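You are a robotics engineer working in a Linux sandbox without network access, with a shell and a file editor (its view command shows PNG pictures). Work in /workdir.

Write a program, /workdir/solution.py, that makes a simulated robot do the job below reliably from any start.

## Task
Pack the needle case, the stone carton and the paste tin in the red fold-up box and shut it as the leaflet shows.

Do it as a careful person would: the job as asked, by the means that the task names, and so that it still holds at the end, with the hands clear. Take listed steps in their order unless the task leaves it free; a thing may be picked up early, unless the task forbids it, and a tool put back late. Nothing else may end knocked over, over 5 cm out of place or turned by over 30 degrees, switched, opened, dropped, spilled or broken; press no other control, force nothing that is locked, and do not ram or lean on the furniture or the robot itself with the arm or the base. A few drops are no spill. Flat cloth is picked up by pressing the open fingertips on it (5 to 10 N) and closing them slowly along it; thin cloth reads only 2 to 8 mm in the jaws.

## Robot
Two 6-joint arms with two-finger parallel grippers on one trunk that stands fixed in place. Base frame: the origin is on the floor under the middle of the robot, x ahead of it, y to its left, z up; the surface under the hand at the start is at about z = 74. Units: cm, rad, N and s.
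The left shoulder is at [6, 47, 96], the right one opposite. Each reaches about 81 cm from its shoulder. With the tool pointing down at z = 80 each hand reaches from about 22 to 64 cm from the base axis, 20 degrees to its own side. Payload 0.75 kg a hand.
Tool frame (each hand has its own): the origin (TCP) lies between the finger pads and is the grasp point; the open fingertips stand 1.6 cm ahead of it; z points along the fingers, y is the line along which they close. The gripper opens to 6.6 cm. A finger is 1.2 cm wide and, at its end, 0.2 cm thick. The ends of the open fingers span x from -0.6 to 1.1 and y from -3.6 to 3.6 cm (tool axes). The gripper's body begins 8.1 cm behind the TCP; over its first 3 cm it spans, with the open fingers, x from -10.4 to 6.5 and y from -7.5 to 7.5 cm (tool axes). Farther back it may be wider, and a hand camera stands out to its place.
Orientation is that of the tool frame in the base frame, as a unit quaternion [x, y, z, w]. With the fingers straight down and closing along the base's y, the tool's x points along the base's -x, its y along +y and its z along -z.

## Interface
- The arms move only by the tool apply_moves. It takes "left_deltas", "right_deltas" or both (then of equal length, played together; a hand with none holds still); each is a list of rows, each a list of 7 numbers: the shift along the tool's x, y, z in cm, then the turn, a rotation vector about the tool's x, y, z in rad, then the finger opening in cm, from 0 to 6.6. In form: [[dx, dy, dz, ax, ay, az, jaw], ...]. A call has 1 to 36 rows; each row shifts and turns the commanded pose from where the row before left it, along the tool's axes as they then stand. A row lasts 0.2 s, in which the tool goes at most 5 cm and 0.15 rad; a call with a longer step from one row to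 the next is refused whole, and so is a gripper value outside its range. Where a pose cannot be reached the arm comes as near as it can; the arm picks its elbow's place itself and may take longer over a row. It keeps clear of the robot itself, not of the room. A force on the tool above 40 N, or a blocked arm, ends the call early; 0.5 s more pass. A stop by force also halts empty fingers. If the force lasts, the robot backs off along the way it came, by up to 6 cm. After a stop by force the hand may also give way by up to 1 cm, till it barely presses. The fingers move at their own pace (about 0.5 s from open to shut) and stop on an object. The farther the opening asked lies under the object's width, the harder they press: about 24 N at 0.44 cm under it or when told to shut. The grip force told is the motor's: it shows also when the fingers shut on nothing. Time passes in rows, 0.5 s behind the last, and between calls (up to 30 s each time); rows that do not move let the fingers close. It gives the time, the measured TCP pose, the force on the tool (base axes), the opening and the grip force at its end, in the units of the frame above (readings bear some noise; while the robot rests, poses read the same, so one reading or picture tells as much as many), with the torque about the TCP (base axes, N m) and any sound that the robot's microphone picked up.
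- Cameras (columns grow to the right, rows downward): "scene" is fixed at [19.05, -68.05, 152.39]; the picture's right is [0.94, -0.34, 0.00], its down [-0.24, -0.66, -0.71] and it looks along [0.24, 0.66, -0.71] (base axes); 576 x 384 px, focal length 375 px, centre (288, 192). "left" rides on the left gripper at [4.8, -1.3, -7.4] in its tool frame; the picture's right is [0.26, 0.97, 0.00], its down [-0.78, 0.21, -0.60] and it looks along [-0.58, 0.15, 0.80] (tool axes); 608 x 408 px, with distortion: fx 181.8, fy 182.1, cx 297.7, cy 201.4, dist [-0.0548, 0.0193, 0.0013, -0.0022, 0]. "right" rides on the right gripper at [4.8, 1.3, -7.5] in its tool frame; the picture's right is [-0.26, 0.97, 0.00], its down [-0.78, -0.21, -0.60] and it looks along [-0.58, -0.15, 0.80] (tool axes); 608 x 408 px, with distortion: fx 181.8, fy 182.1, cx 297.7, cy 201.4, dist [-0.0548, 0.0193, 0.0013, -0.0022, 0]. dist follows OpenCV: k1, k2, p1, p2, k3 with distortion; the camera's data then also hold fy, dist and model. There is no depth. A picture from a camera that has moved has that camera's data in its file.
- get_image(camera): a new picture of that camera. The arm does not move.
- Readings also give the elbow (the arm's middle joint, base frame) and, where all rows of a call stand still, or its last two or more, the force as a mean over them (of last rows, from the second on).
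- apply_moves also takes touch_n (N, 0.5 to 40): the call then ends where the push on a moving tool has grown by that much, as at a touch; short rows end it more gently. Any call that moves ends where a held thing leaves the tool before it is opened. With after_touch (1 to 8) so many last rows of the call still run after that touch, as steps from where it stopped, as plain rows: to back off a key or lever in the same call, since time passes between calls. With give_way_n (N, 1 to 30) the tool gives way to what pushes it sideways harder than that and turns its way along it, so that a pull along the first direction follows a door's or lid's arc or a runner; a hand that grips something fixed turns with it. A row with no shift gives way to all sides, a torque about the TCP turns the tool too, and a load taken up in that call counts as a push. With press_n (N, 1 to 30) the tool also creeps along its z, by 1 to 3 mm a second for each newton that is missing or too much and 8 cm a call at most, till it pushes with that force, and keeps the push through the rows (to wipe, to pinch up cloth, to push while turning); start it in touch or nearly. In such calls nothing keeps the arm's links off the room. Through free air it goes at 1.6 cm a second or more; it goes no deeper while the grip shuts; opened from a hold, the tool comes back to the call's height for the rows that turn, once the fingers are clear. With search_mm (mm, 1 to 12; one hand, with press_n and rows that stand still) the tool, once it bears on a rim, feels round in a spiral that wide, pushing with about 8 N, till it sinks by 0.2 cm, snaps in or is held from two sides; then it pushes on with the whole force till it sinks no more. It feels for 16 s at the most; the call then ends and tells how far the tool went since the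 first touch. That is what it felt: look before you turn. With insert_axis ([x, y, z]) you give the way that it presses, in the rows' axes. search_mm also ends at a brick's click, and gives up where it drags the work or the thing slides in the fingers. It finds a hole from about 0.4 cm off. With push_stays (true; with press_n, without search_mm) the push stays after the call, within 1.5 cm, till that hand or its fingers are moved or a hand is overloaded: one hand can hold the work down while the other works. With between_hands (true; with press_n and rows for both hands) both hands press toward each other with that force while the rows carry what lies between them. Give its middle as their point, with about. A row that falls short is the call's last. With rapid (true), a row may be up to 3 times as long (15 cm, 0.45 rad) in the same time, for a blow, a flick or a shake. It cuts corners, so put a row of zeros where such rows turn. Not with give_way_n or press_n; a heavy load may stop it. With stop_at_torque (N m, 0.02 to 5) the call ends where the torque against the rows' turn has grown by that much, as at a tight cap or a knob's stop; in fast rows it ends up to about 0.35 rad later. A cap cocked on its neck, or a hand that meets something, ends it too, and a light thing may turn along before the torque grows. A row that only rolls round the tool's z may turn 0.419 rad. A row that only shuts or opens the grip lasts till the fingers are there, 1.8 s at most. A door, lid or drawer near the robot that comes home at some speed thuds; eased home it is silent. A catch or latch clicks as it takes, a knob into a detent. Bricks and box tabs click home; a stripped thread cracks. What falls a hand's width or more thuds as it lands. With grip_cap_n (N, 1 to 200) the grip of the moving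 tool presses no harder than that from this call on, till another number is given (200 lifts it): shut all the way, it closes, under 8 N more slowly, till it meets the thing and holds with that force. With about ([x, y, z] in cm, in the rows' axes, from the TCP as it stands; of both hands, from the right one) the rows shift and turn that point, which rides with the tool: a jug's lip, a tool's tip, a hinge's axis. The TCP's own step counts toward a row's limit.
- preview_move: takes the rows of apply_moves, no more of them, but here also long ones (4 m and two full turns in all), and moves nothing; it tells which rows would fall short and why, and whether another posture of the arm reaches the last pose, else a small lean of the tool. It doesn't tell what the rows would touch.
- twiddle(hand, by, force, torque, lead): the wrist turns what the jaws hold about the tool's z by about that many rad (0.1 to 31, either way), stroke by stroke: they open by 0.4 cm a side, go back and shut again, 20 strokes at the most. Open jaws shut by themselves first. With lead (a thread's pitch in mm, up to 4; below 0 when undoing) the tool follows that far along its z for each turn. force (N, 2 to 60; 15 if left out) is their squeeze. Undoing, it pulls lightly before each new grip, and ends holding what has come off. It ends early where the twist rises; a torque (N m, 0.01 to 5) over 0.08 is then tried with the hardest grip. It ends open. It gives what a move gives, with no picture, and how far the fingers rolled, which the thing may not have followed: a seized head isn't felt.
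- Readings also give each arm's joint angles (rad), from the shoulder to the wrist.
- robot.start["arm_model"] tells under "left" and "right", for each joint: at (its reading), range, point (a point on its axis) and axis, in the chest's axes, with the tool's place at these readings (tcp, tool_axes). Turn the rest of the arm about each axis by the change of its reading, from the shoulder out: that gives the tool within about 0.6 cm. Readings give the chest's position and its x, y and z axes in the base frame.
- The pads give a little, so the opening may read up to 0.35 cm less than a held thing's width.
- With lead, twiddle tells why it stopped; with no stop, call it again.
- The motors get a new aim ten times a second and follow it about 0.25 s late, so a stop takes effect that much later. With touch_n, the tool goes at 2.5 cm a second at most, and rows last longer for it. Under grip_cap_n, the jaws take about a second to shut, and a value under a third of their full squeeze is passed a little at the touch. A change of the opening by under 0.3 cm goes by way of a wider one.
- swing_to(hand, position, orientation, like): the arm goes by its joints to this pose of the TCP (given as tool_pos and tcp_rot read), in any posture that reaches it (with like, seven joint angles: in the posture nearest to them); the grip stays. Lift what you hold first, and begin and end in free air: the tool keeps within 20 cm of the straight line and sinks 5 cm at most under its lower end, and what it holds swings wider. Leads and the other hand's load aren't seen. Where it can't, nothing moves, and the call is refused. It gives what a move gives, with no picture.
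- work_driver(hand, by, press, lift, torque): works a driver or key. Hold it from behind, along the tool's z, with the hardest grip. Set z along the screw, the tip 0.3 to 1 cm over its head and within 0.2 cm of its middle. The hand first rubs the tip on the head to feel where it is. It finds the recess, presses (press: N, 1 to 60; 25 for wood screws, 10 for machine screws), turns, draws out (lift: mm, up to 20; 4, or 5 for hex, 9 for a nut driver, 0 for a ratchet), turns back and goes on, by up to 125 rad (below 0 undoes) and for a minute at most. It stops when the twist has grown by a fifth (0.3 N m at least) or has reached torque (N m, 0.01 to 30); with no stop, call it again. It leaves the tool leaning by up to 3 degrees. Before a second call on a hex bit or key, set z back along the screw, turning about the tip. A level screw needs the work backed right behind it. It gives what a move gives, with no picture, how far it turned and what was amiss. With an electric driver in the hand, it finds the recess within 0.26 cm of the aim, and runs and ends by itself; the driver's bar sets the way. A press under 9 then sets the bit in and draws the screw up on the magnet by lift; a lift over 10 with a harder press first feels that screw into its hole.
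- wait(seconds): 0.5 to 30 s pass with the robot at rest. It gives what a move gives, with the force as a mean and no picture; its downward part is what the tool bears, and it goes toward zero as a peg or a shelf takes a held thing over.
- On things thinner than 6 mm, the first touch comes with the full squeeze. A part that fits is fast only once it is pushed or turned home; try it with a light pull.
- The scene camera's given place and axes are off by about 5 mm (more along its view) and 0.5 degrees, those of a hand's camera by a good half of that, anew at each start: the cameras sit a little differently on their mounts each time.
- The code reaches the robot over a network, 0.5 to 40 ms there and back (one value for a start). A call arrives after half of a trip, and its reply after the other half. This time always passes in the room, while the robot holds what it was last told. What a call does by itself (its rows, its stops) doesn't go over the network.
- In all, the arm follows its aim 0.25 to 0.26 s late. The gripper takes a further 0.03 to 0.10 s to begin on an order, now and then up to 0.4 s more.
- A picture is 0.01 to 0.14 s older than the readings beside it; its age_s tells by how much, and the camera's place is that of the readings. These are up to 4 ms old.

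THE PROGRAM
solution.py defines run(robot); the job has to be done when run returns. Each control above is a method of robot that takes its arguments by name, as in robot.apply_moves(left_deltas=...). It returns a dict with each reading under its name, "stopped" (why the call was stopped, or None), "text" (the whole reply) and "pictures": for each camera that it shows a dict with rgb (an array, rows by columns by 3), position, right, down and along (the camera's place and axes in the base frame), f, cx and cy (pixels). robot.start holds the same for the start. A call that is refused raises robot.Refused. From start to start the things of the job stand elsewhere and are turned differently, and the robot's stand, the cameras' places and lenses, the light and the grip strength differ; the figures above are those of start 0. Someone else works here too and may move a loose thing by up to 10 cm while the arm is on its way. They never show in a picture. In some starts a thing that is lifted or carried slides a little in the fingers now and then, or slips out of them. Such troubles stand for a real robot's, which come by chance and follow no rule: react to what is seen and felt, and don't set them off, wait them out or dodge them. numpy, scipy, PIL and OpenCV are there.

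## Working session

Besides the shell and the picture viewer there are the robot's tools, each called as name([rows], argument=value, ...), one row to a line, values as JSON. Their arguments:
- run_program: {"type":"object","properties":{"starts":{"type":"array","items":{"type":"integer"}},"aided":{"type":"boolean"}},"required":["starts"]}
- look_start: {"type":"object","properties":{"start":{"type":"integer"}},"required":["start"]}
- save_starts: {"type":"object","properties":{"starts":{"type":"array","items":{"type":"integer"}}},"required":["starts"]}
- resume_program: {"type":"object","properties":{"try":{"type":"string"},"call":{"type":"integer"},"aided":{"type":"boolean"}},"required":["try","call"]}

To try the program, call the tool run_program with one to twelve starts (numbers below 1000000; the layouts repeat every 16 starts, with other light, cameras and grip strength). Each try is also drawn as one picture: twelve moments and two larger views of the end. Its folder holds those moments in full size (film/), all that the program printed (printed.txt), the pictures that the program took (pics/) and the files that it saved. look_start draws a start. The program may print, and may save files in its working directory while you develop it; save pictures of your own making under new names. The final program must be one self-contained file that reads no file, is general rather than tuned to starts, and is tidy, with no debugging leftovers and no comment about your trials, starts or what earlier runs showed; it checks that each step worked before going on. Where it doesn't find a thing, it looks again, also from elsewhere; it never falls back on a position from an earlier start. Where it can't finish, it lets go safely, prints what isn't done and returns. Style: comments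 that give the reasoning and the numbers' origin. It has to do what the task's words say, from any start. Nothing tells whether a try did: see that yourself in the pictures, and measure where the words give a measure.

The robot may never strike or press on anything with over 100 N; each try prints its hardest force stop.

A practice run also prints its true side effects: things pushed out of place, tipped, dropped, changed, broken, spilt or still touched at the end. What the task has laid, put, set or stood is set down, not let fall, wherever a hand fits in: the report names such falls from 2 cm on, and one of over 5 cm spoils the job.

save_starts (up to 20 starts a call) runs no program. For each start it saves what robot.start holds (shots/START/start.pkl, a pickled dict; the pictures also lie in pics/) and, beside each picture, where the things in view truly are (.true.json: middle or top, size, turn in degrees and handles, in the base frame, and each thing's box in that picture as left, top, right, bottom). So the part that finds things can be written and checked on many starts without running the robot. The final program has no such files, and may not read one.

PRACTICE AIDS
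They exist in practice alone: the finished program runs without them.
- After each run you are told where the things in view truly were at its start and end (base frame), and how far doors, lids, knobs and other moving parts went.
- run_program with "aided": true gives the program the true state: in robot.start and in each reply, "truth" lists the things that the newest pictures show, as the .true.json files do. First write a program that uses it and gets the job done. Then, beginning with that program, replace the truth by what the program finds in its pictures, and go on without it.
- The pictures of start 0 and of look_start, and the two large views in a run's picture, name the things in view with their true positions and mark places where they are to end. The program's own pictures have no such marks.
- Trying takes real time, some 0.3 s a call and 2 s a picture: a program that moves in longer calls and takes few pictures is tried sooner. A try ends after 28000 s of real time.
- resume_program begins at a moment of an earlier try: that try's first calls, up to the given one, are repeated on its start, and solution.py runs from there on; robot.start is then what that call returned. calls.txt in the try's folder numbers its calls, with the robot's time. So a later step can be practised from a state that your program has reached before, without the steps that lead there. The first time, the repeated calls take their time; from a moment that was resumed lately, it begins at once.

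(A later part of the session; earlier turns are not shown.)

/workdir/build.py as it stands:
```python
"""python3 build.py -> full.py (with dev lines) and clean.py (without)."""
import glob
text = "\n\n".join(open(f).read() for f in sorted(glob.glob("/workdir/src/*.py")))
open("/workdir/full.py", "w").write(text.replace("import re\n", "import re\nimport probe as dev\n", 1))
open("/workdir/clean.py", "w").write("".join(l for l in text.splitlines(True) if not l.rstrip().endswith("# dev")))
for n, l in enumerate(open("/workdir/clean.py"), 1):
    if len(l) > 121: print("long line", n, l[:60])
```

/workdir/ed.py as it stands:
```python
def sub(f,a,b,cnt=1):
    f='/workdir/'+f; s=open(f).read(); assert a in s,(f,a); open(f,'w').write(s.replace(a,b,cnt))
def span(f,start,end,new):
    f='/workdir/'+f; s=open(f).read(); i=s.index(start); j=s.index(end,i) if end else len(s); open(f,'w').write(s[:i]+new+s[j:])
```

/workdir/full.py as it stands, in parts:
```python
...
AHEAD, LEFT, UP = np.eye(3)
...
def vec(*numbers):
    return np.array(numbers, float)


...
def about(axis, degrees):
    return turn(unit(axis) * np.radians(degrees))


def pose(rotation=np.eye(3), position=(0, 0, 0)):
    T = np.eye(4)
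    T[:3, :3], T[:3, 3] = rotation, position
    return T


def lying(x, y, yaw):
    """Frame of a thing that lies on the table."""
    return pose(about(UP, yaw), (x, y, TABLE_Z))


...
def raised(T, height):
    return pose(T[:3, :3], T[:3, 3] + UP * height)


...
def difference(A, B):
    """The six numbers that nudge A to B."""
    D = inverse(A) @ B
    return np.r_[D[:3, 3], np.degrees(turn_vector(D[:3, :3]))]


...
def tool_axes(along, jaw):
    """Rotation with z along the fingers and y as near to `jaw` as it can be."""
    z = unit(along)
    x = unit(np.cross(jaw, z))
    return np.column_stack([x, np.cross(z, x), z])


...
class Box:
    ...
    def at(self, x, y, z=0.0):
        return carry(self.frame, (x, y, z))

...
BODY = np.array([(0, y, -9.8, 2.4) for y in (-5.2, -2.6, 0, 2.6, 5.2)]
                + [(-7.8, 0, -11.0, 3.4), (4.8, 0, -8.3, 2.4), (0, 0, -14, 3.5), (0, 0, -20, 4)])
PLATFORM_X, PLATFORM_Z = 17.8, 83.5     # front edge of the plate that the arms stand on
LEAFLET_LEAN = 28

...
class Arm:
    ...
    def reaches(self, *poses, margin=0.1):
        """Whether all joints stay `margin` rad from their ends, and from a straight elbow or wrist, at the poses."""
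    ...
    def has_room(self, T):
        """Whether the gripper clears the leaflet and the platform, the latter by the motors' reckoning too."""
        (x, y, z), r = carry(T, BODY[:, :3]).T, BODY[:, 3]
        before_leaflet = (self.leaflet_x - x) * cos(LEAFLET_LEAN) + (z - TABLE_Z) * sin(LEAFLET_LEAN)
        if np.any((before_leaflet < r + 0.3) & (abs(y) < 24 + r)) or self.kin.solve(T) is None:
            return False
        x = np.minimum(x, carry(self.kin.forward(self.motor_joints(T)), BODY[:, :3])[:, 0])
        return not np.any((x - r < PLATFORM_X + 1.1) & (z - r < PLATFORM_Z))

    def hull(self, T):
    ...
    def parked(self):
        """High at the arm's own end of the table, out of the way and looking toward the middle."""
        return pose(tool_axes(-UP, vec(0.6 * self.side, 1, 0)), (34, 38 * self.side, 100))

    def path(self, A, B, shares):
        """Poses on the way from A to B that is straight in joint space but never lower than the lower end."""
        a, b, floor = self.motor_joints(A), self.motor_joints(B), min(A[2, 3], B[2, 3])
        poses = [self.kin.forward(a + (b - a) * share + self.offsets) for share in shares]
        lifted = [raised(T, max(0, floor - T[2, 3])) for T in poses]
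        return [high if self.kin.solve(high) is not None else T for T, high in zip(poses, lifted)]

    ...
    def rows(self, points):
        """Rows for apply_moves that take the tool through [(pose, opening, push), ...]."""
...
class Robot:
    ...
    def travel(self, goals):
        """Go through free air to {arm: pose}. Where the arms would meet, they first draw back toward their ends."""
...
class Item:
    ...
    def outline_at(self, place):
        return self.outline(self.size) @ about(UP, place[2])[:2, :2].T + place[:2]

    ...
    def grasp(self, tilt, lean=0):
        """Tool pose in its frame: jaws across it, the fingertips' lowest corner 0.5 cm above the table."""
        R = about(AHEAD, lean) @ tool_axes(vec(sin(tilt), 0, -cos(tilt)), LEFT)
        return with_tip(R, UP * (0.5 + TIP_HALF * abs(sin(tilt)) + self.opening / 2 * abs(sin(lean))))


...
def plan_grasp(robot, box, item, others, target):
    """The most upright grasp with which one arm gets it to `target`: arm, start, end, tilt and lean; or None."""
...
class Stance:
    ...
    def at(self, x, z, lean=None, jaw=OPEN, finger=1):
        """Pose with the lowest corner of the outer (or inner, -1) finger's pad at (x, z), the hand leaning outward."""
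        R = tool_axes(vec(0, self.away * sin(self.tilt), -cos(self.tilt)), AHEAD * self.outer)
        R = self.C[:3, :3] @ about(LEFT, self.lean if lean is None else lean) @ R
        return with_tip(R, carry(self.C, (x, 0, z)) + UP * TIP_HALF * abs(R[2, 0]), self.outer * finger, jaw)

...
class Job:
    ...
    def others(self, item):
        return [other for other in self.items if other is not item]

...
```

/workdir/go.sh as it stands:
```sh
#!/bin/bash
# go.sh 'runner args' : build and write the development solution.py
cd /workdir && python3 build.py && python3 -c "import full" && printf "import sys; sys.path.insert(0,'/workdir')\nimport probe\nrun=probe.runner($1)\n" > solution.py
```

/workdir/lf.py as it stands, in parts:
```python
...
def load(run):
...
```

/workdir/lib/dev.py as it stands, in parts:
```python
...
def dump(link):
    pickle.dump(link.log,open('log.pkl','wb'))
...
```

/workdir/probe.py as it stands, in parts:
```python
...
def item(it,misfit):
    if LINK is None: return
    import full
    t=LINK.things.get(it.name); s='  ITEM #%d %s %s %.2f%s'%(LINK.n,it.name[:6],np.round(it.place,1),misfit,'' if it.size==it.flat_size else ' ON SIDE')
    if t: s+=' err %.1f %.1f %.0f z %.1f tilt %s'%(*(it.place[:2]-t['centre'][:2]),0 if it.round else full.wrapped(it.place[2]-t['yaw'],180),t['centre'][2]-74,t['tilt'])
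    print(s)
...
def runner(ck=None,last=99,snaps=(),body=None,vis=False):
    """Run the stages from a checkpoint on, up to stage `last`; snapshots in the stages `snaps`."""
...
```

```bash
cd /workdir && sed -n 75,215p src/6_items.py; grep -n "^7[0-9]\|^6[0-9]" runs/092_start104/calls.txt | cut -c1-160 | head -30
```

```text
    def see(self, pictures):
        """Take its place from the picture that it fits best; gives the misfit, infinite if none shows it."""
        fits = [fit for fit in map(self.measure, pictures) if fit]
        if not fits:
            return np.inf
        self.place, self.size, misfit = min(fits, key=lambda fit: fit[2])
        dev.item(self, misfit)  # dev
        return misfit

    def apart(self, a, b):
        """How far its ends move from the place a to the place b."""
        swing = 0 if self.round else abs(wrapped(a[2] - b[2], 180))
        return np.linalg.norm(a[:2] - b[:2]) + self.size[0] / 2 * sin(swing)

    @property
    def opening(self):
        return min(OPEN, self.size[1] + 1.8)

    def grasp(self, tilt, lean=0):
        """Tool pose in its frame: jaws across it, the fingertips' lowest corner 0.5 cm above the table."""
        R = about(AHEAD, lean) @ tool_axes(vec(sin(tilt), 0, -cos(tilt)), LEFT)
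        return with_tip(R, UP * (0.5 + TIP_HALF * abs(sin(tilt)) + self.opening / 2 * abs(sin(lean))))


def find_item(robot, item, pictures=()):
    """Find it in the given pictures, else look again from one pair of places after another."""
    best = (item.see(pictures), item.place, item.size)
    for x, y in ((34, 38), (46, 44), (28, 48), (46, 22), (28, 22)):
        if best[0] < 0.8:
            break
        robot.travel({arm: pose(arm.parked()[:3, :3], (x, y * arm.side, 100)) for arm in robot.arms})
        misfit = item.see([robot.picture(camera) for camera in (*robot.arms, None)])
        best = min(best, (misfit, item.place, item.size), key=lambda entry: entry[0])
    if best[0] == np.inf:
        raise Stuck(f"no camera shows the {item.name}")
    _, item.place, item.size = best


OVER_THINGS, OVER_WALLS = 2.6, 6.0      # heights at which a thing is carried: the others are 2 high, the walls 5.1


def carrying_way(arm, item, box, start, end, grasp):
    """Tool poses that carry it from one place to another, short of the leaflet and low except near the box's walls."""
    steps = int(max(np.linalg.norm(end[:2] - start[:2]) / 1.5, abs(end[2] - start[2]) / 10)) + 1
    limit = max(arm.leaflet_x - 9, end[0])      # the longest thing sticks out 6.3 cm from the jaws
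    places = [start] + [vec(min(x, limit), y, yaw) for x, y, yaw in between([start, end], steps)]
    corners = [np.abs((item.outline_at(p) - box.at(0, 10)[:2]) @ box.frame[:2, :2]) for p in places]
    near = [box.angles["side+"] > 30 and (c.min(axis=0) < (14, 24)).all() for c in corners]
    high = max(OVER_WALLS, box.end_height(BACK_ROW) + 1.4)
    return [raised(lying(*p) @ grasp, high if any(near[max(k - 1, 0):k + 2]) else OVER_THINGS)
            for k, p in enumerate(places)]


def plan_grasp(robot, box, item, others, target):
    """The most upright grasp with which one arm gets it to `target`: arm, start, end, tilt and lean; or None."""
    choices = []
    for arm in robot.arms:
        for swing in range(0, 360, 30 if item.round else 180):
            start = item.place + vec(0, 0, swing)
            fingers = carry(lying(*start), [(0, s * (item.opening / 2 + 0.5), 0) for s in (1, -1)])[:, :2]
            room = min(-cv2.pointPolygonTest(other.outline_at(other.place).astype(np.float32), tuple(finger), True)
                       for other in others for finger in fingers)
            cost = (20 * max(0, 1.5 - room) + 2 * gap(arm.goal, lying(*start) @ item.grasp(0))[1]
                    + np.linalg.norm(start[:2] - arm.kin.shoulder[:2]))
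            for half_turns in (0, 1, -1):
                roll = wrapped(target[2] - start[2], 180) + 180 * half_turns
                # Tilted by more than 12 degrees the wrong way, the bracket behind the gripper would meet the walls.
                choices += [(cost + 0.02 * abs(roll) + 0.5 * abs(tilt) + 1.5 * abs(lean),
                             arm, start, vec(*target[:2], start[2] + roll), tilt, lean)
                            for tilt in (0, 10, -10, 19, 28) for lean in (0, 7, -7, 14, -14)]
    for _, arm, start, end, tilt, lean in sorted(choices, key=lambda choice: choice[0]):
        T = lying(*start) @ item.grasp(tilt, lean)
        if (arm.reaches(T, raised(T, 10), lying(*end) @ item.grasp(tilt, lean)) and arm.has_room(T)
                and arm.reaches(*carrying_way(arm, item, box, start, end, item.grasp(tilt, lean)))):
            return arm, start, end, tilt, lean
    return None


def rise(robot, arm, height):
    if arm.goal[2, 3] < TABLE_Z + height:
        robot.move(arm, raised(arm.goal, TABLE_Z + height - arm.goal[2, 3]), speed=12)


def move_item(robot, box, item, others, target):
    """Pick it up, set it down at `target` (x, y, yaw) and see where it has come to lie."""
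    # It may be moved while the hand is on its way, so the hand goes down only once it is seen to have stayed.
    height, arm = 10, None
    for _ in range(8):
        if arm and height == 10:
            rise(robot, arm, 12)
        plan = plan_grasp(robot, box, item, others, target)
        if not plan:
            raise Stuck(f"no hand reaches the {item.name}")
        arm, start, end, tilt, lean = plan
        arm.jaw, goals = OPEN, {arm: raised(lying(*start) @ item.grasp(tilt, lean), height)}
        robot.travel({**goals, robot.other(arm): robot.other(arm).parked()})
        misfit = item.see([robot.picture(arm)])
        if misfit == np.inf:
            rise(robot, arm, 12)
            find_item(robot, item)
        shift = item.apart(item.place, start) + misfit
        if height < 10 and shift < 1.2:
            break
        height = 3.5 if shift < 3 else 10
    else:
        raise Stuck(f"the {item.name} does not show clearly enough to be grasped")
    start = vec(*item.place[:2], start[2] + (0 if item.round else wrapped(item.place[2] - start[2], 180)))
    T = lying(*start) @ item.grasp(tilt, lean)
    robot.move(arm, (raised(T, 2), item.opening), T, (T, 0.0), T, T, speed=6)

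    def check_hold():
        # The pads give by up to 0.35 cm.
        if not -0.7 < arm.width - item.size[1] < 0.5:
            raise Stuck(f"the {item.name} is not in the jaws")

    check_hold()
    # Between the pads it rights itself to the hand's lean, so the lean is taken out on the way.
    grasp = raised(item.grasp(tilt), arm.actual[2, 3] - (lying(*start) @ item.grasp(tilt))[2, 3])
    way, upright = (carrying_way(arm, item, box, start, end, g) for g in (item.grasp(tilt, lean), grasp))
    way = [blend(A, B, k / (len(way) - 1)) for k, (A, B) in enumerate(zip(way, upright))]
    robot.move(arm, raised(T, 0.8), *way, speed=10, go_on=False)
    check_hold()
    # It may have slid in the fingers.
    height = way[-1][2, 3] - (lying(*end) @ grasp)[2, 3]
    sag = arm.actual[2, 3] - way[-1][2, 3]
    held = item.measure(robot.picture(arm), height + sag)
    dev.say("   held", held, end, sag)  # dev
    if held and held[2] < 0.4 and item.apart(held[0], end) < 3:
        yaw = end[2] + (0 if item.round else wrapped(held[0][2] - end[2], 180))
        grasp = inverse(raised(lying(*held[0][:2], yaw), height + sag)) @ arm.actual
    T = raised(lying(*end) @ grasp, CARD * (height > OVER_THINGS + 1))
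    robot.move(arm, raised(T, height - CARD), raised(T, 0.2), speed=6, go_on=False)
    robot.lower_to(arm, T, 0.2)
    T = arm.goal
    robot.move(arm, (T, min(OPEN, item.size[1] + 0.9)), T, T, raised(T, 3), raised(T, 6), (raised(T, 9), OPEN))
    if item.see([robot.picture(arm)]) > 1:
        find_item(robot, item)
60:60 100.5 s get_image
61:61 102.5 s apply_moves
62:62 102.5 s get_image
63:63 103.8 s apply_moves
64:64 103.8 s get_image
65:65 104.9 s apply_moves
66:66 105.9 s apply_moves
67:67 105.9 s get_image
68:68 111.9 s apply_moves
69:69 111.9 s get_image
70:70 113.1 s apply_moves
71:71 113.9 s swing_to
72:72 113.9 s get_image
73:73 114.7 s apply_moves
74:74 115.4 s apply_moves
75:75 116.1 s apply_moves
76:76 116.8 s apply_moves
77:77 118.5 s apply_moves
78:78 120.0 s apply_moves
79:79 121.8 s apply_moves
```

```bash
cd /workdir && python3 - <<'EOF'
import pickle,numpy as np
np.set_printoptions(precision=2,suppress=True,linewidth=200)
L=pickle.load(open('runs/092_start104/log.pkl','rb'))
for n,t,name,d in L:
    if 61<=n<=78:
        g,a,w,p,F,q,h,mq=d['left']; print(n,name,'goal',g[:3,3],'z',g[:3,2],'x',g[:3,0],'act',a[:3,3],w,np.round(q,2))
EOF
ls runs/092_start104/pics | grep png | sed -n 28,48p | tr '\n' ' '
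```

```text
61 apply_moves goal [27.53 30.73 86.1 ] z [ 0. -0. -1.] x [-0.89  0.46 -0.  ] act [ 33.84  38.15 100.15] 6.6 [ 0.65 -0.04  0.    2.34 -0.01  0.8   0.14]
63 apply_moves goal [27.52 30.7  79.6 ] z [ 0. -0. -1.] x [-0.89  0.46 -0.  ] act [27.7  30.84 86.27] 6.6 [ 0.66  0.15  0.    2.4  -0.01  0.54  0.14]
65 apply_moves goal [27.52 30.7  86.  ] z [ 0. -0. -1.] x [-0.89  0.46 -0.  ] act [27.61 30.66 79.74] 6.6 [ 0.66 -0.04  0.    2.34 -0.01  0.79  0.13]
66 apply_moves goal [24.92 34.33 86.1 ] z [-0.15  0.08 -0.98] x [-0.88  0.44  0.17] act [27.4  30.76 85.97] 6.6 [ 0.58 -0.05  0.    2.37  0.01  0.95  0.07]
68 apply_moves goal [21.82 37.43 86.1 ] z [-0.  0. -1.] x [ 1. -0. -0.] act [24.94 34.24 86.16] 6.6 [ 0.55 -0.32  0.    2.63 -0.01  0.78 -2.63]
70 apply_moves goal [21.85 37.37 79.6 ] z [ 0. -0. -1.] x [ 1.   -0.01  0.  ] act [21.87 37.61 86.13] 6.6 [ 0.56 -0.12  0.    2.68 -0.01  0.52 -2.64]
71 swing_to goal [21.85 37.37 79.6 ] z [ 0. -0. -1.] x [ 1.   -0.01  0.  ] act [22.01 37.27 81.27] 6.6 [ 0.56 -0.12  0.    2.68 -0.01  0.52 -2.64]
73 apply_moves goal [21.82 37.32 76.1 ] z [ 0.  0. -1.] x [ 1.   -0.01  0.  ] act [22.01 37.27 81.27] 6.6 [ 0.55 -0.12  0.    2.68 -0.01  0.52 -2.64]
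74 apply_moves goal [21.82 37.32 76.1 ] z [ 0.  0. -1.] x [ 1.   -0.01  0.  ] act [21.99 37.32 81.25] 6.6 [ 0.55 -0.12  0.    2.68 -0.01  0.52 -2.64]
75 apply_moves goal [21.82 37.32 76.1 ] z [ 0.  0. -1.] x [ 1.   -0.01  0.  ] act [21.99 37.32 81.25] 6.6 [ 0.55 -0.12  0.    2.68 -0.01  0.52 -2.64]
76 apply_moves goal [21.82 37.32 76.1 ] z [ 0.  0. -1.] x [ 1.   -0.01  0.  ] act [21.99 37.32 81.25] 6.6 [ 0.55 -0.12  0.    2.69 -0.01  0.52 -2.64]
77 apply_moves goal [21.82 37.32 78.1 ] z [ 0.  0. -1.] x [ 1.   -0.01  0.  ] act [21.94 37.35 81.22] 6.6 [ 0.56 -0.18  0.    2.66 -0.02  0.62 -2.63]
78 apply_moves goal [21.82 37.32 88.  ] z [ 0.  0. -1.] x [ 1.   -0.01  0.  ] act [21.97 37.38 82.94] 6.6 [ 0.56 -0.48  0.    2.48 -0.02  1.1  -2.64]
058_left.png 059_right.png 063_right.png 065_right.png 069_right.png 072_right.png 075_left.png 077_left.png 080_left.png 083_left.png 086_left.png 099_left.png 100_right.png 107_left.png 108_right.png 124_left.png 125_right.png 132_left.png 133_right.png 147_left.png 148_right.png 
```

```bash
cd /workdir && cat > solution.py <<'EOF'
import sys; sys.path.insert(0,'/workdir')
import probe, numpy as np, pickle
def body(job):
    import full as F
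    robot,box=job.robot,job.box; arm=robot.arms[0]; link=robot.link
    arm.offsets=arm.offsets*1
    res=[]
    def M(x,y,z,roll,tilt=0): return F.pose(F.about(F.LEFT,tilt)@F.about(F.UP,roll)@F.tool_axes(-F.UP,F.LEFT),(x,y,z))
    def ok(T,S):
        aim=arm.aim; rows=[]
        for P in (S,F.pose(T[:3,:3],(34,T[1,3],T[2,3])),T):
            d=F.difference(aim,P); rows.append([*map(float,d[:3]),*map(float,np.radians(d[3:])),6.6]); aim=P
        t=link.r.preview_move(**{arm.name+'_deltas':rows})['text']
        return 'every row is in reach' in t, t
    for roll in (0,90,-90,180):
        G=M(34,30,90,roll)
        if not arm.reaches(G): print('roll',roll,'unreachable'); continue
        robot.travel({arm:G})
        for y in (15,30,37,44,50):
            out=[]
            for z in (76.1,78,80,83,87):
                lo,hi=14.0,30.0; why=''
                S=M(34,y,90,roll)
                if not ok(M(hi,y,z,roll),S)[0]: out.append('  -  '); continue
                for _ in range(5):
                    mid=(lo+hi)/2; good,t=ok(M(mid,y,z,roll),S)
                    if good: hi=mid
                    else: lo=mid; why='b' if 'body' in t else 'j'
                out.append('%.1f%s'%(hi,why)); res.append((roll,y,z,hi,why))
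            print('roll',roll,'y',y,out)
    pickle.dump(res,open('res.pkl','wb'))
run=probe.runner(ck='092_start104/ck_1.pkl',body=body)
EOF
```

```text
(no output)
```

resume_program(try="092_start104", call=50, aided=false)

```text
start 104: the program ran to its end; ended at 109 s after 579 calls; force stops 0; side effects: none; picture: runs/093_start104/film.png
truly, at the start (base frame, cm): needle case middle [31.0, 43.8, 74.9], turned -97.0 degrees; red fold-up box inside top [45.5, 10.3, 74.3], turned 180.0 degrees; stone carton middle [44.4, -32.9, 75.0], turned -178.0 degrees; paste tin middle [28.1, 30.7, 75.0], turned 120.0 degrees; red fold-up box middle [45.5, 10.5, 74.1], turned 180.0 degrees; red fold-up box right back ear middle [33.9, -0.4, 74.1], turned to 0.0 degrees (shut 90.0, open 0.0); red fold-up box right lid wing middle [34.8, -11.3, 74.1], turned to 0.0 degrees (shut 90.0, open 0.0); red fold-up box right side middle [33.9, 10.6, 74.1], turned to 0.0 degrees (shut 90.0, open 0.0); red fold-up box back wall middle [45.4, -0.6, 74.1], turned to -0.0 degrees (shut 90.0, open 0.0); red fold-up box lid middle [45.3, -11.1, 74.1], turned to 0.0 degrees (shut 90.0, open 0.0); red fold-up box right front ear middle [34.1, 21.9, 74.1], turned to -0.0 degrees (shut 90.0, open 0.0); red fold-up box inner wall middle [45.7, 27.0, 74.1], turned to 0.0 degrees (shut 90.0, open 0.0); red fold-up box wall top middle [45.6, 24.3, 74.1], turned to -0.0 degrees (shut 90.0, open 0.0); red fold-up box front wall middle [45.6, 21.6, 74.1], turned to -0.0 degrees (shut 90.0, open 0.0); red fold-up box lid flap middle [45.2, -21.2, 74.1], turned to 0.0 degrees (shut 90.0, open 0.0); red fold-up box left back ear middle [57.0, -0.6, 74.1], turned to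 0.0 degrees (shut 90.0, open 0.0)
truly, at the end (base frame, cm): needle case middle [31.0, 43.8, 74.9], turned -97.0 degrees; red fold-up box inside top [45.5, 10.3, 74.3], turned 180.0 degrees; stone carton middle [44.4, -32.9, 75.0], turned -178.0 degrees; paste tin middle [28.1, 30.7, 75.0], turned 120.0 degrees; red fold-up box middle [45.5, 10.5, 74.1], turned 180.0 degrees; red fold-up box right front ear middle [34.1, 21.9, 74.1], turned to -0.0 degrees (shut 90.0, open 0.0); red fold-up box inner wall middle [45.7, 27.0, 74.1], turned to 0.0 degrees (shut 90.0, open 0.0); red fold-up box wall top middle [45.6, 24.3, 74.1], turned to -0.0 degrees (shut 90.0, open 0.0); red fold-up box front wall middle [45.6, 21.6, 74.1], turned to -0.0 degrees (shut 90.0, open 0.0); red fold-up box right side middle [33.9, 10.6, 74.1], turned to 0.0 degrees (shut 90.0, open 0.0); red fold-up box left front ear middle [57.2, 21.7, 74.1], turned to -0.0 degrees (shut 90.0, open 0.0); red fold-up box lid flap middle [45.2, -21.2, 74.1], turned to 0.0 degrees (shut 90.0, open 0.0); red fold-up box left side middle [57.1, 10.4, 74.1], turned to 0.0 degrees (shut 90.0, open 0.0); red fold-up box right back ear middle [33.9, -0.4, 74.1], turned to 0.0 degrees (shut 90.0, open 0.0); red fold-up box back wall middle [45.4, -0.6, 74.1], turned to -0.0 degrees (shut 90.0, open 0.0); red fold-up box right lid wing middle [34.8, -11.3, 74.1], turned to 0.0 degrees (shut 90.0, open 0.0)
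truly, parts that move: red fold-up box right back ear turns from 90 (shut) to 0 (open) degrees: 0 at the start, 0 to 0 on the way, 0 at the end; red fold-up box right lid wing turns from 90 (shut) to 0 (open) degrees: 0 at the start, 0 to 0 on the way, 0 at the end; red fold-up box right side turns from 90 (shut) to 0 (open) degrees: 0 at the start, 0 to 0 on the way, 0 at the end; red fold-up box back wall turns from 90 (shut) to 0 (open) degrees: -0 at the start, -0 to -0 on the way, -0 at the end; red fold-up box lid turns from 90 (shut) to 0 (open) degrees: 0 at the start, 0 to 0 on the way, 0 at the end; red fold-up box right front ear turns from 90 (shut) to 0 (open) degrees: -0 at the start, -0 to -0 on the way, -0 at the end; red fold-up box inner wall turns from 90 (shut) to 0 (open) degrees: 0 at the start, 0 to 0 on the way, 0 at the end; red fold-up box wall top turns from 90 (shut) to 0 (open) degrees: -0 at the start, -0 to -0 on the way, -0 at the end
ok
```

```bash
cd /workdir && cut -c1-250 runs/093_start104/log.txt
```

```text
roll 0 y 15 ['23.5b', '20.5b', '19.5b', '19.0b', '14.5']
roll 0 y 30 ['24.0b', '20.5b', '19.5b', '19.0b', '14.5']
roll 0 y 37 ['23.5b', '20.5b', '20.0b', '19.0b', '17.5b']
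roll 0 y 44 ['23.5b', '23.5b', '22.5b', '21.0b', '18.0b']
roll 0 y 50 ['23.5b', '23.5b', '23.5b', '21.5b', '18.0b']
roll 90 y 15 ['25.0b', '23.5b', '23.5b', '22.0b', '14.5']
roll 90 y 30 ['25.0b', '24.0b', '23.5b', '22.0b', '14.5']
roll 90 y 37 ['25.5b', '23.5b', '23.5b', '22.0b', '17.0b']
roll 90 y 44 ['25.5b', '24.5b', '24.5b', '22.5b', '21.0b']
roll 90 y 50 ['25.0b', '24.5b', '24.5b', '23.0b', '21.5b']
roll -90 y 15 ['25.0b', '23.5b', '23.5b', '22.0b', '14.5']
roll -90 y 30 ['25.0b', '24.0b', '23.5b', '22.0b', '14.5']
roll -90 y 37 ['25.5b', '24.0b', '23.5b', '22.0b', '17.0b']
roll -90 y 44 ['25.0b', '24.5b', '24.5b', '22.5b', '21.0b']
roll -90 y 50 ['25.0b', '24.5b', '24.5b', '23.0b', '21.5b']
roll 180 y 15 ['20.5b', '20.5b', '20.0b', '18.5b', '14.5']
roll 180 y 30 ['20.5b', '20.5b', '20.0b', '19.0b', '14.5']
roll 180 y 37 ['25.0b', '24.0b', '22.0b', '19.0b', '17.0b']
roll 180 y 44 ['28.0b', '27.0b', '26.0b', '23.0b', '20.0b']
roll 180 y 50 ['  -  ', '  -  ', '  -  ', '  -  ', '  -  ']
END #54 t=108 real 72
```

```bash
cd /workdir && cat > e2.py <<'EOF'
from ed import *
sub('src/4_arms.py','(-7.8, 0, -11.0, 3.4)','(-7.8, 0, -11.8, 3.4)')
sub('src/4_arms.py','''PLATFORM_X, PLATFORM_Z = 17.8, 83.5     # front edge of the plate that the arms stand on
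''','''# The front edge of the plate that the arms stand on and the radius of an arm's base, as preview_move reckons them.
PLATFORM_X, PLATFORM_Z, BASE_RADIUS = 17.8, 84.2, 11.5
''')
sub('src/4_arms.py','''"""Whether the gripper clears the leaflet and the platform, the latter by the motors' reckoning too."""''','''"""Whether the gripper clears the leaflet and the robot's body, the latter by the motors' reckoning too."""''')
sub('src/4_arms.py','''        return not np.any((x - r < PLATFORM_X + 1.1) & (z - r < PLATFORM_Z))
''','''        at_base = np.hypot(x - self.kin.shoulder[0], y - self.kin.shoulder[1]) < BASE_RADIUS + r + 0.5
        return not np.any(at_base | (x - r < PLATFORM_X + 1.1) & (z - r < PLATFORM_Z))
''')
sub('src/6_items.py','''        T = lying(*start) @ item.grasp(tilt, lean)
        if (arm.reaches(T, raised(T, 10), lying(*end) @ item.grasp(tilt, lean)) and arm.has_room(T)
''','''        A, B = (lying(*place) @ item.grasp(tilt, lean) for place in (start, end))
        if (arm.reaches(A, raised(A, 10), B) and arm.has_room(A) and arm.has_room(B)
''')
EOF
python3 e2.py; python3 build.py; cat > g1.py <<'EOF'
import pickle, numpy as np, time
import full as F
from full import *
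n,first,job,angles=pickle.load(open('runs/092_start104/ck_4.pkl','rb'))
robot,box=job.robot,job.box
for a in robot.arms: a.offsets=np.zeros(6); a.goal=a.parked()
arm=robot.arms[0]
for roll,y,z,x,why in pickle.load(open('runs/093_start104/res.pkl','rb')):
    if z==76.1:
        xs=[x for x in np.arange(14,34,.1) if arm.has_room(pose(about(UP,roll)@tool_axes(-UP,LEFT),(x,y,z)))]
        print(roll,y,x,round(xs[0],1),end=' | ')
print()
box.place=vec(38.3,3,180)
for it,o in zip(job.items,((50,45,0),(50,-45,0),(58,35,0))): it.place=vec(*o)
for it in job.items:
    x_,y_,yaw=it.slot; target=vec(*box.at(x_*job.near,y_)[:2],box.place[2]+yaw); keep=it.place
    print(it.name)
    for x in (21,22,23,24,25,26,28):
        row=''
        for y in (-52,-46,-40,-34,-28,28,34,40,46,52):
            for yaw in ((0,) if it.round else (0,45,90,135)):
                it.place=vec(x,y,yaw)
                if it.outline_at(it.place)[:,0].min()<19: row+=' '; continue
                row+='o' if plan_grasp(robot,box,it,job.others(it),target) else 'a' if plan_grasp(robot,box,it,job.others(it),vec(34,38*np.sign(y),yaw)) else 'X'
            row+='|'
        print(x,row)
    it.place=keep
EOF
time python3 g1.py
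```

```text
0 15 23.5 26.2 | 0 30 24.0 26.2 | 0 37 23.5 26.2 | 0 44 23.5 26.2 | 0 50 23.5 26.2 | 90 15 25.0 26.6 | 90 30 25.0 26.6 | 90 37 25.5 26.6 | 90 44 25.5 26.6 | 90 50 25.0 26.6 | -90 15 25.0 26.6 | -90 30 25.0 26.6 | -90 37 25.5 26.6 | -90 44 25.0 26.6 | -90 50 25.0 26.6 | 180 15 20.5 21.4 | 180 30 20.5 21.4 | 180 37 25.0 25.6 | 180 44 28.0 29.0 | 
needle case
21   a |  X |  o |  o |  o |  o |  o |  o |  X |  o |
22   o |  X |  o |  o |  o |  o |  o |  o |  X |  o |
23   o |  o |  o |  o |  o |  o |  o |  o |  o |  o |
24   o |  o |  o |  o |  o |  o |  o |  o |  o |  o |
25  ooo| ooo| ooo| ooo| ooo| ooo| ooo| ooo| ooo| ooo|
26 oooo|oooo|oooo|oooo|oooo|oooo|oooo|oooo|oooo|oooo|
28 oooo|oooo|oooo|oooo|oooo|oooo|oooo|oooo|oooo|oooo|
stone carton
21   a |  X |  o |  o |  o |  o |  o |  o |  X |  o |
22   o |  X |  o |  o |  o |  o |  o |  o |  X |  o |
23   o |  o |  o |  o |  o |  o |  o |  o |  o |  o |
24 oooo|oooo|oooo|oooo|oooo|oooo|oooo|oooo|oooo|oooo|
25 oooo|oooo|oooo|oooo|oooo|oooo|oooo|oooo|oooo|oooo|
26 oooo|oooo|oooo|oooo|oooo|oooo|oooo|oooo|oooo|oooo|
28 oooo|oooo|oooo|oooo|oooo|oooo|oooo|oooo|oooo|oooo|
paste tin
21  | | | | | | | | | |
22 o|o|o|o|o|o|o|o|o|o|
23 o|o|o|o|o|o|o|o|o|o|
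24 o|o|o|o|o|o|o|o|o|o|
25 o|o|o|o|o|o|o|o|o|o|
26 o|o|o|o|o|o|o|o|o|o|
28 o|o|o|o|o|o|o|o|o|o|
real	0m10.408s
user	0m10.496s
sys	0m0.080s
```

```bash
cd /workdir && ./go.sh "ck='092_start104/ck_1.pkl',last=1"
```

```text
(no output)
```

resume_program(try="092_start104", call=50, aided=true)

```text
start 104: the program ran to its end; ended at 127 s after 35 calls; force stops 0; side effects: none; picture: runs/094_start104/film.png
truly, at the start (base frame, cm): needle case middle [31.0, 43.8, 74.9], turned -97.0 degrees; red fold-up box inside top [45.5, 10.3, 74.3], turned 180.0 degrees; stone carton middle [44.4, -32.9, 75.0], turned -178.0 degrees; paste tin middle [28.1, 30.7, 75.0], turned 120.0 degrees; red fold-up box middle [45.5, 10.5, 74.1], turned 180.0 degrees; red fold-up box right back ear middle [33.9, -0.4, 74.1], turned to 0.0 degrees (shut 90.0, open 0.0); red fold-up box right lid wing middle [34.8, -11.3, 74.1], turned to 0.0 degrees (shut 90.0, open 0.0); red fold-up box right side middle [33.9, 10.6, 74.1], turned to 0.0 degrees (shut 90.0, open 0.0); red fold-up box back wall middle [45.4, -0.6, 74.1], turned to -0.0 degrees (shut 90.0, open 0.0); red fold-up box lid middle [45.3, -11.1, 74.1], turned to 0.0 degrees (shut 90.0, open 0.0); red fold-up box right front ear middle [34.1, 21.9, 74.1], turned to -0.0 degrees (shut 90.0, open 0.0); red fold-up box inner wall middle [45.7, 27.0, 74.1], turned to 0.0 degrees (shut 90.0, open 0.0); red fold-up box wall top middle [45.6, 24.3, 74.1], turned to -0.0 degrees (shut 90.0, open 0.0); red fold-up box front wall middle [45.6, 21.6, 74.1], turned to -0.0 degrees (shut 90.0, open 0.0); red fold-up box lid flap middle [45.2, -21.2, 74.1], turned to 0.0 degrees (shut 90.0, open 0.0);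 red fold-up box left back ear middle [57.0, -0.6, 74.1], turned to 0.0 degrees (shut 90.0, open 0.0)
truly, at the end (base frame, cm): needle case middle [31.0, 43.8, 74.9], turned -97.0 degrees; red fold-up box inside top [45.5, 10.3, 74.3], turned 180.0 degrees; stone carton middle [44.3, -39.4, 75.0], turned 180.0 degrees; paste tin middle [41.1, 43.1, 75.0], turned 93.0 degrees; red fold-up box middle [45.5, 10.5, 74.1], turned 180.0 degrees; red fold-up box inner wall middle [45.7, 27.0, 74.1], turned to 0.0 degrees (shut 90.0, open 0.0); red fold-up box wall top middle [45.6, 24.3, 74.1], turned to -0.0 degrees (shut 90.0, open 0.0); red fold-up box front wall middle [45.6, 21.6, 74.1], turned to -0.0 degrees (shut 90.0, open 0.0); red fold-up box right front ear middle [34.1, 21.9, 74.1], turned to -0.0 degrees (shut 90.0, open 0.0); red fold-up box left front ear middle [57.2, 21.7, 74.1], turned to -0.0 degrees (shut 90.0, open 0.0); red fold-up box lid flap middle [45.2, -21.2, 74.1], turned to 0.0 degrees (shut 90.0, open 0.0); red fold-up box right side middle [33.9, 10.6, 74.1], turned to 0.0 degrees (shut 90.0, open 0.0); red fold-up box right lid wing middle [34.8, -11.3, 74.1], turned to 0.0 degrees (shut 90.0, open 0.0); red fold-up box left side middle [57.1, 10.4, 74.1], turned to 0.0 degrees (shut 90.0, open 0.0); red fold-up box lid middle [45.3, -11.1, 74.1], turned to 0.0 degrees (shut 90.0, open 0.0); red fold-up box left lid wing middle [55.9, -11.5, 74.1], turned to 0.0 degrees (shut 90.0, open 0.0)
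truly, parts that move: red fold-up box right back ear turns from 90 (shut) to 0 (open) degrees: 0 at the start, 0 to 0 on the way, 0 at the end; red fold-up box right lid wing turns from 90 (shut) to 0 (open) degrees: 0 at the start, 0 to 0 on the way, 0 at the end; red fold-up box right side turns from 90 (shut) to 0 (open) degrees: 0 at the start, 0 to 0 on the way, 0 at the end; red fold-up box back wall turns from 90 (shut) to 0 (open) degrees: -0 at the start, -0 to -0 on the way, -0 at the end; red fold-up box lid turns from 90 (shut) to 0 (open) degrees: 0 at the start, 0 to 0 on the way, 0 at the end; red fold-up box right front ear turns from 90 (shut) to 0 (open) degrees: -0 at the start, -0 to -0 on the way, -0 at the end; red fold-up box inner wall turns from 90 (shut) to 0 (open) degrees: 0 at the start, 0 to 0 on the way, 0 at the end; red fold-up box wall top turns from 90 (shut) to 0 (open) degrees: -0 at the start, -0 to -0 on the way, -0 at the end
ok
```

```bash
cd /workdir && cut -c1-200 runs/094_start104/log.txt; python3 dry.py "range(16)" "[1]" | cut -c1-250
```

```text
STAGE 1 make room #50 t=88 real 0
  ITEM #52 stone  [ 43.9 -32.7   2.4] 0.07 err -0.5 0.2 0 z 1.0 tilt 0
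  ITEM #54 stone  [ 43.9 -32.7   2.4] 0.08 err -0.5 0.2 0 z 1.0 tilt 0
   held (array([ 43.93, -39.15,  -0.34]), (8.5, 3.0, 2.0), np.float64(0.10770979298189694)) [ 44. -39.  -0.] -0.15483285006033043
  ITEM #63 stone  [ 43.8 -39.2   0.5] 0.06 err -0.5 0.2 1 z 1.0 tilt 0
  ITEM #65 paste  [27.2 30.9  2.6] 0.06 err -0.9 0.2 0 z 1.0 tilt 0
  ITEM #67 paste  [24.2 34.8  2.5] 0.03 err -0.8 -0.0 0 z 1.0 tilt 0
  ITEM #70 paste  [22.3 37.4 -1.8] 0.01 err -0.9 0.1 0 z 1.0 tilt 0
  ITEM #72 paste  [22.2 37.4  0.1] 0.06 err -1.0 0.1 0 z 1.0 tilt 0
  ITEM #74 paste  [22.2 37.3  2.3] 0.09 err -1.0 -0.0 0 z 1.0 tilt 0
   held (array([ 39.89,  43.03, -11.13]), (5.4, 5.4, 2.0), np.float64(0.07468107550329497)) [ 40.  43. 180.] 0.041720023683240015
  ITEM #85 paste  [40.1 43.1 -2.6] 0.08 err -1.0 0.0 0 z 1.0 tilt 0
CHECKPOINT 2 call 85
END #85 t=127 real 39
leaflet l sides/fold/sweep_side 3 [(-0.1, 5), (0.0, 2), (0.1, 14)]
leaflet l sides/tip/heave 3 [(-0.4, 5), (-0.3, 14), (0.1, 2)]
leaflet r sides/tip/heave 1 [(-0.0, 13)]
platform r sides/tip/heave 1 [(0.7, 14)]
platform r wings/fold/twist_wing 1 [(0.4, 7)]
[761, 758, 745, 738, 766, 804, 755, 746, 769, 749, 747, 750, 760, 754, 784, 750]
```

```bash
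cd /workdir && for f in runs/0[78]*/log.txt; do awk -v f=$f '/^STAGE/{s=$2} /out of reach/{c[s]++} END{for(k in c) print f,"stage",k,c[k]}' $f; done; sed -n 260,500p src/7_folds.py
```

```text
runs/086_start104/log.txt stage 5 2
        return [self.box.angles[name] for name in self.row]

    def scoop(self, robot):
        """Get the outer finger under an edge that stands 2 cm or more off the table, and close in on it."""
        arm, now = self.arm, self.shape()
        T, arm.jaw = self.at(now, 3.2, 2.8)
        robot.travel({arm: raised(T, 6)})
        robot.move(arm, raised(T, 1), speed=6)
        robot.move(arm, T, self.at(now, 3.2), self.at(now, 2.3), self.at(now), speed=3)

    def release(self, robot, shape):
        T, _ = self.at(shape)
        robot.move(self.arm, (T, 0.0, NO_PUSH), (T, 3.5), T, backed(T, 4))
        self.box.angles.update(zip(self.row, shape))


def take_front(robot, hem, shape, holder, box, near):
    """Pinch the inner wall's edge while the other hand lifts that end of the tray by a side wall."""
    arm, C = hem.arm, box.crease("back")
    wall, away = box.panel("side" + SIGN[near], box.angles), box.way(0, -1)
    across = wall[:3, 2] * np.sign(wall[:3, 2] @ np.cross(UP, away))
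    down = with_tip(tool_axes(away * tan(30) - near * wall[:3, 0], across), carry(wall, (11.7 * near, -6, CARD / 2)))
    # Each degree about the back wall's foot lifts the edge by 0.48 cm. The open fingers span 2 to 7 cm.
    up = C @ pose(about(LEFT, max(6 - box.end_height(FRONT_ROW), 0) / 0.48)) @ inverse(C) @ down
    ready, T = (hem.at(shape, back=back)[0] for back in (2.2, 0.6))
    arm.jaw, holder.jaw = OPEN, 3.0
    robot.travel({arm: raised(ready, 3), holder: backed(down, 7)})
    robot.follow({arm: [ready] * 6, holder: [down, (down, 0.0), down, down, down, up]}, speed=5)
    dev.snap("tilted", arm)  # dev
    robot.move(arm, T, (T, 0.0), T, T, T, speed=4)
    dev.snap("pinched", arm)  # dev
    robot.follow({arm: [hem.at(shape)], holder: [down]}, speed=4)
    robot.move(holder, (down, 3.0), down, down, backed(down, 7), speed=6)
    check_pinch(arm, "inner wall")


def curl_front(robot, arm, holder, box, near):
    """Take the inner wall's edge and break the creases of the front in."""
    # Pulled taut, the row bends at the front wall's foot; rolled toward the hand, it bends at the inner wall's.
    gripped, pulled, eased, curled, rest = (22, 10, 10), (52, 13, 16), (22, 14, 28), (20, 12, 110), (25, 5, 65)
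    hem = Hem(arm, box, FRONT_ROW)
    take_front(robot, hem, gripped, holder, box, near)
    hold_down(robot, holder, box.at(0, 3), tilt=34)
    dev.snap("taken", arm)  # dev
    robot.move(arm, *hem.way(gripped, pulled, push=5 * hem.stance.radial(140)), speed=5)
    robot.wait(3)
    dev.snap("pulled", arm)  # dev
    robot.move(arm, *hem.way(pulled, eased), speed=5)
    robot.lift([holder], 9)
    robot.travel({holder: holder.parked()})
    robot.move(arm, *hem.way(eased, curled), speed=7)
    robot.wait(8)
    dev.snap("curled", arm)  # dev
    robot.move(arm, *hem.way(curled, rest), speed=7)
    hem.release(robot, rest)


def roll_front(robot, arm, holder, box, near):
    """Push the front wall up with the outer finger, bring the inner one down on the inner wall and squeeze."""
    s, first = Stance(arm, box.crease("front", -5 * near)), box.angles["front"]
    x, z = on_panel(first, 4.9)
    arm.jaw = OPEN
    robot.travel({arm: s.at(x + 2.5, z + 7, 25)})
    robot.move(arm, s.at(x + 1.5, 0.8, 30), speed=6)
    way = []
    for a, lean in zip(np.linspace(first, 88, 12), np.linspace(30, 60, 12)):
        x, z = on_panel(a, 4.9)
        x, z = (x - 1.2 * sin(lean), z - 1.2 * cos(lean)) if a + lean < 90 else on_panel(a, 3.8)
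        way.append((s.at(x, max(z, 0.5), lean), OPEN, 4 * s.radial(a + 90)))
    robot.move(arm, *way, speed=5)
    dev.tip(s, "up", snap=True)  # dev
    # The hand rights itself about the outer fingertip, and the inner finger folds the inner wall over the ears. Its
    # tip keeps 1 cm within that wall's edge: only a push on the face levers the narrow top strip over as well.
    robot.move(arm, *[(s.at(0.25, z, lean, jaw), jaw, -3 * s.out - down * UP) for lean, jaw, z, down in (
        (56, 5.8, 4, 0), (52, 5.2, 4, 0), (47, 4.7, 4, 0), (42, 4.3, 4, 0), (33, 3.8, 4, 0), (25, 3.3, 3.9, 2),
        (12, 2.9, 3.6, 8), (3, 2.6, 3.4, 14))], speed=4)
    dev.tip(s, "over", snap=True)  # dev
    # The fingertips have to be low, near the tabs, and squeezing wedges the hand up. So it keeps pressing down and
    # shuts only as far as it has got down.
    for _ in range(6):
        z = s.tip()[2]
        jaw = max(1.0, min(arm.width - 0.8, np.interp(z, [1.8, 2.6, 3.3], [1, 2, 3])))
        T = s.at(0.2, max(z - 0.2, 1.6), 0, arm.width)
        robot.move(arm, (T, arm.jaw, -14 * UP), (T, jaw, -16 * UP), *[T] * 5, speed=4, go_on=False)
        dev.tip(s, "squeeze", snap=True)  # dev
        if arm.width < 1.5:
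            break
    T = s.at(0.2, s.tip()[2], 0, 1.05)
    robot.move(arm, (T, 1.1, -2 * UP))
    dev.tip(s, "home", snap=True)  # dev
    # The tabs drop into their slots once the other hand presses the ridge flat while the jaws work the wall.
    robot.lift([holder], 7)
    R = about(LEFT, -15) @ pressing_pose(holder, box.at(0, 0), 25)[:3, :3]
    robot.clicked = False
    for inward in (0.05, -0.2, 0.35):
        middle = carry(inverse(box.frame) @ arm.actual, TIP)[1]
        B = pose(R, box.at(6 * near, middle + inward, 4.9) - R @ (TIP + AHEAD * TIP_HALF))
        robot.move(holder, raised(B, 2.5))
        robot.move(holder, raised(B, 0.8), B, (B, 0.0, -16 * UP), B, B, speed=4)
        for jaw in (0.0, 1.3, 0.0, 1.5):
            if not robot.clicked:
                robot.move(arm, (T, jaw), *[T] * 5)
                dev.tip(s, "jaw %g" % jaw, snap=True)  # dev
        if robot.clicked:
            robot.follow({arm: [(T, 1.5)] * 6, holder: [(B, 0.0, -22 * UP)] * 6})
            break
        robot.lift([holder], 2.5)
    robot.lift([holder], 1.5)
    robot.move(holder, backed(holder.goal, 10))     # straight up, it would pass too near the other hand's camera
    robot.travel({holder: holder.parked()})
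    robot.move(arm, (T, 3.0 if robot.clicked else OPEN, NO_PUSH), T, T, raised(T, 8))
    dev.snap("clicked", arm)  # dev


def tip_tray(robot, arm, box, angle):
    """Swing the empty tray up about the back wall's foot with a pad on the front wall, as in `heave`."""
    s, reach, height = Stance(arm, box.crease("back", inward=True)), 2 * WALL_Y + CARD / 2, 1.5

    def at(a, off=0.0):
        return s.at((reach + off) * cos(a) - height * sin(a), (reach + off) * sin(a) + height * cos(a), 12)

    arm.jaw = OPEN
    robot.travel({arm: raised(at(0, 1.5), 7)})
    arc = [(at(a), OPEN, min(1.5, a / 8) * s.radial(a + 90) - 8 * s.radial(a)) for a in np.linspace(0, angle, 9)]
    robot.move(arm, at(0, 1.5), at(0), *arc, speed=7)
    robot.wait(2)
    dev.tip(s, "top", snap=True); dev.snap("top", None)  # dev
    T = at(angle / 4, 1.5)
    robot.move(arm, *[(A, OPEN, force / 2) for A, _, force in arc[-2:1:-1]], (T, OPEN, NO_PUSH), raised(T, 7))


def grip_front(robot, arm, box):
    """Hold the box down by its finished front wall, which is 1 cm thick."""
    T = Stance(arm, box.crease("front")).at(CARD / 2, 3.0, 0, 1.05)
    arm.jaw = 3.2
    robot.travel({arm: raised(T, 6)})
    robot.move(arm, T, (T, 0.0), T, T, (T, 0.0, -20 * UP))


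def raise_back(robot, arm, box):
    """Take the flap's raised edge and swing the whole row up about the back wall's foot."""
    hem = Hem(arm, box, BACK_ROW)
    hem.scoop(robot)
    dev.snap("taken", arm)  # dev
    # Kept taut, the row bends at its foot.
    now, square, rest = hem.shape(), (84, 6, -6), (32, 4, 0)
    robot.move(arm, *hem.way(now, (30, 8, 0), square, push=2 * UP), speed=9)
    robot.wait(3)
    dev.snap("lifted", None)  # dev
    robot.move(arm, *hem.way(square, rest), speed=9)
    hem.release(robot, rest)


def twist_wing(robot, arm, box, s):
    """Pinch a wing's rear corner and roll it over the lid."""
    name, final, rest = "wing" + SIGN[s], 153, 88

    def at(angle):
        # Slanting the hand keeps its inner finger off the lid; done earlier, it would straighten the wrist.
        T, slant = box.panel(name, {**box.angles, name: angle}), np.interp(angle, [0, 55, 120], [8, 12, 28])
        R = tool_axes(-T[:3, 1] * cos(slant) - s * T[:3, 0] * sin(slant), s * T[:3, 2])
        return with_tip(R, carry(T, (s * (WING_X + 3.3), 26.2, CARD / 2)))

    first = box.angles[name]
    T, arm.jaw = at(first), 3.0
    robot.travel({arm: backed(T, 6)})
    robot.move(arm, T, (T, 0.0), T, T, T, speed=6)
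    check_pinch(arm, "wing")
    robot.move(arm, *map(at, np.linspace(first, final, 16)), speed=6)
    dev.say("   ", arm.width, gap(arm.goal, arm.actual)); dev.snap(name, arm)  # dev
    robot.wait(10)
    dev.snap(name, None)  # dev
    T = at(rest)
    robot.move(arm, *map(at, np.linspace(final, rest, 6)), (T, 2.0), T, backed(T, 6))
    box.angles[name] = rest


def fold_flap(robot, arm, box):
    """Take the flap, which now stands free in the air, and curl it over."""
    hem = Hem(arm, box, BACK_ROW)
    back, lid, flap = hem.shape()
    now, rest = (back - 2, lid, max(35 - back - lid, flap)), (30, 3, 66)
    T, arm.jaw = hem.at(now)[0], OPEN
    robot.travel({arm: backed(T, 6)})
    robot.move(arm, T, (T, 0.0), T, T, T)
    check_pinch(arm, "flap")
    robot.move(arm, *hem.way(now, (20, 12, 30), (14, 8, 115)), speed=9)
    robot.wait(3)
    dev.snap("curled", arm)  # dev
    robot.move(arm, *hem.way((14, 8, 115), rest), speed=9)
    hem.release(robot, rest)


def shut_lid(robot, fore_arm, aft_arm, box):
    """One hand brings the lid over and holds the rear corner; the other steers the flap in behind the front wall."""
    fore, rear = Stance(fore_arm, box.crease("front")), Stance(aft_arm, box.crease("back"))

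    def under_lid(back, lid, r, lean, jaw, off=0.3):
        """The inner finger on the lid's outside, r from its crease."""
        x = WALL * cos(back) + r * cos(back + lid) + off * sin(back + lid)
        z = WALL * sin(back) + r * sin(back + lid) - off * cos(back + lid) + CARD / 2
        return rear.at(x, z, lean, jaw, -1), jaw

    def on_lid(gape, lean, jaw, r=14.1):
        """The other hand's inner finger on top of the lid, which gapes by that angle."""
        return fore.at(r * cos(gape) - 2 * WALL_Y, HEIGHT + r * sin(gape), lean, jaw, -1), jaw

    # A fingertip before the front wall keeps the box from sliding while the lid is pushed up from behind.
    fore_arm.jaw = aft_arm.jaw = 0.0
    back, lid = box.angles["back"], box.angles["lid"]
    T, _ = under_lid(back - 4, lid, 13.3, 68, 0.0, 1.0)
    robot.travel({fore_arm: fore.at(2.5, 9, 50, 0), aft_arm: backed(T, 8)})
    robot.follow({fore_arm: [fore.at(2.5, 3.5, 50, 0), fore.at(0.45, 3, 50, 0)], aft_arm: [backed(T, 4), T]})
    stops = [(50, 10, 13, 68, 0), (62, 28, 11, 66, 1), (72, 38, 7.5, 65, 5.5), (80, 40, 5.8, 65, OPEN)]
    stops = [(back, lid, 13.3, 68, 0)] + [stop for stop in stops[:-1] if stop[0] > back] + stops[-1:]
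    robot.move(aft_arm, *[under_lid(*stop) for stop in between(stops, 4)])
    dev.snap("raised", None)  # dev
    # With the outer fingertip on the back wall the hand tips forward, and the inner finger takes the lid down.
    robot.move(aft_arm, (rear.at(0.1, 3.8, 65), OPEN, -2.5 * rear.out), speed=4)
    robot.move(aft_arm, *[rear.at(0.1, 3.8, lean) for lean in np.linspace(60, 33, 6)], speed=5)
    dev.tip(rear, "low", snap=fore_arm)  # dev
    # The flap rests at about 65 degrees and would miss the box: the outer finger holds it in as the lid goes down.
    robot.move(fore_arm, fore.at(5, 5, 50, 0), (fore.at(5, 14, 35, 0), 6.2), on_lid(44, 15, 6.2), speed=9)
    robot.move(fore_arm, on_lid(32, 15, 6.2), on_lid(25, 15, 6.2), on_lid(19, 16, 6.2), speed=5)
    dev.snap("at flap", fore_arm)  # dev
    stops = [(19, 16, 6.2), (19, 20, 4.7), (19, 31, 3.4), (18, 45, 2.6)]
    robot.move(fore_arm, *[on_lid(*stop) for stop in between(stops, 4)], speed=4)
    dev.snap("pushed", fore_arm)  # dev
    robot.move(fore_arm, on_lid(14, 45, 2.6), on_lid(10.5, 44, 2.6), speed=3)
    dev.snap("entered", fore_arm)  # dev
    robot.move(aft_arm, rear.at(0.15, 3.8, 24), (rear.at(0.15, 3.7, 14), OPEN, -3 * UP - 1.5 * rear.out), speed=5)
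    # Nothing stops the lid when it is level, so it is pressed down by position.
    T = on_lid(0, 40, 0.0, 14.0)[0]
    robot.move(fore_arm, backed(fore_arm.goal, 3), on_lid(20, 40, 0.0, 13.5), raised(T, 1.5), raised(T, 0.3), speed=5)
    robot.lower_to(fore_arm, T, 0.3)
    dev.tip(fore, "shut", snap=True)  # dev
    T = aft_arm.goal
    robot.move(aft_arm, (T, OPEN, -5 * rear.out), T, T, (T, OPEN, NO_PUSH), backed(T, 2), backed(T, 10))
    robot.lift([fore_arm], 10)
```

```bash
cd /workdir && python3 build.py && cp clean.py solution.py && cp -r src old/src_095 && python3 -m pyflakes solution.py; awk 'length>120' solution.py | wc -l; grep -n "dev\b" solution.py | head
```

```text
0
python3.13: No module named pyflakes
```

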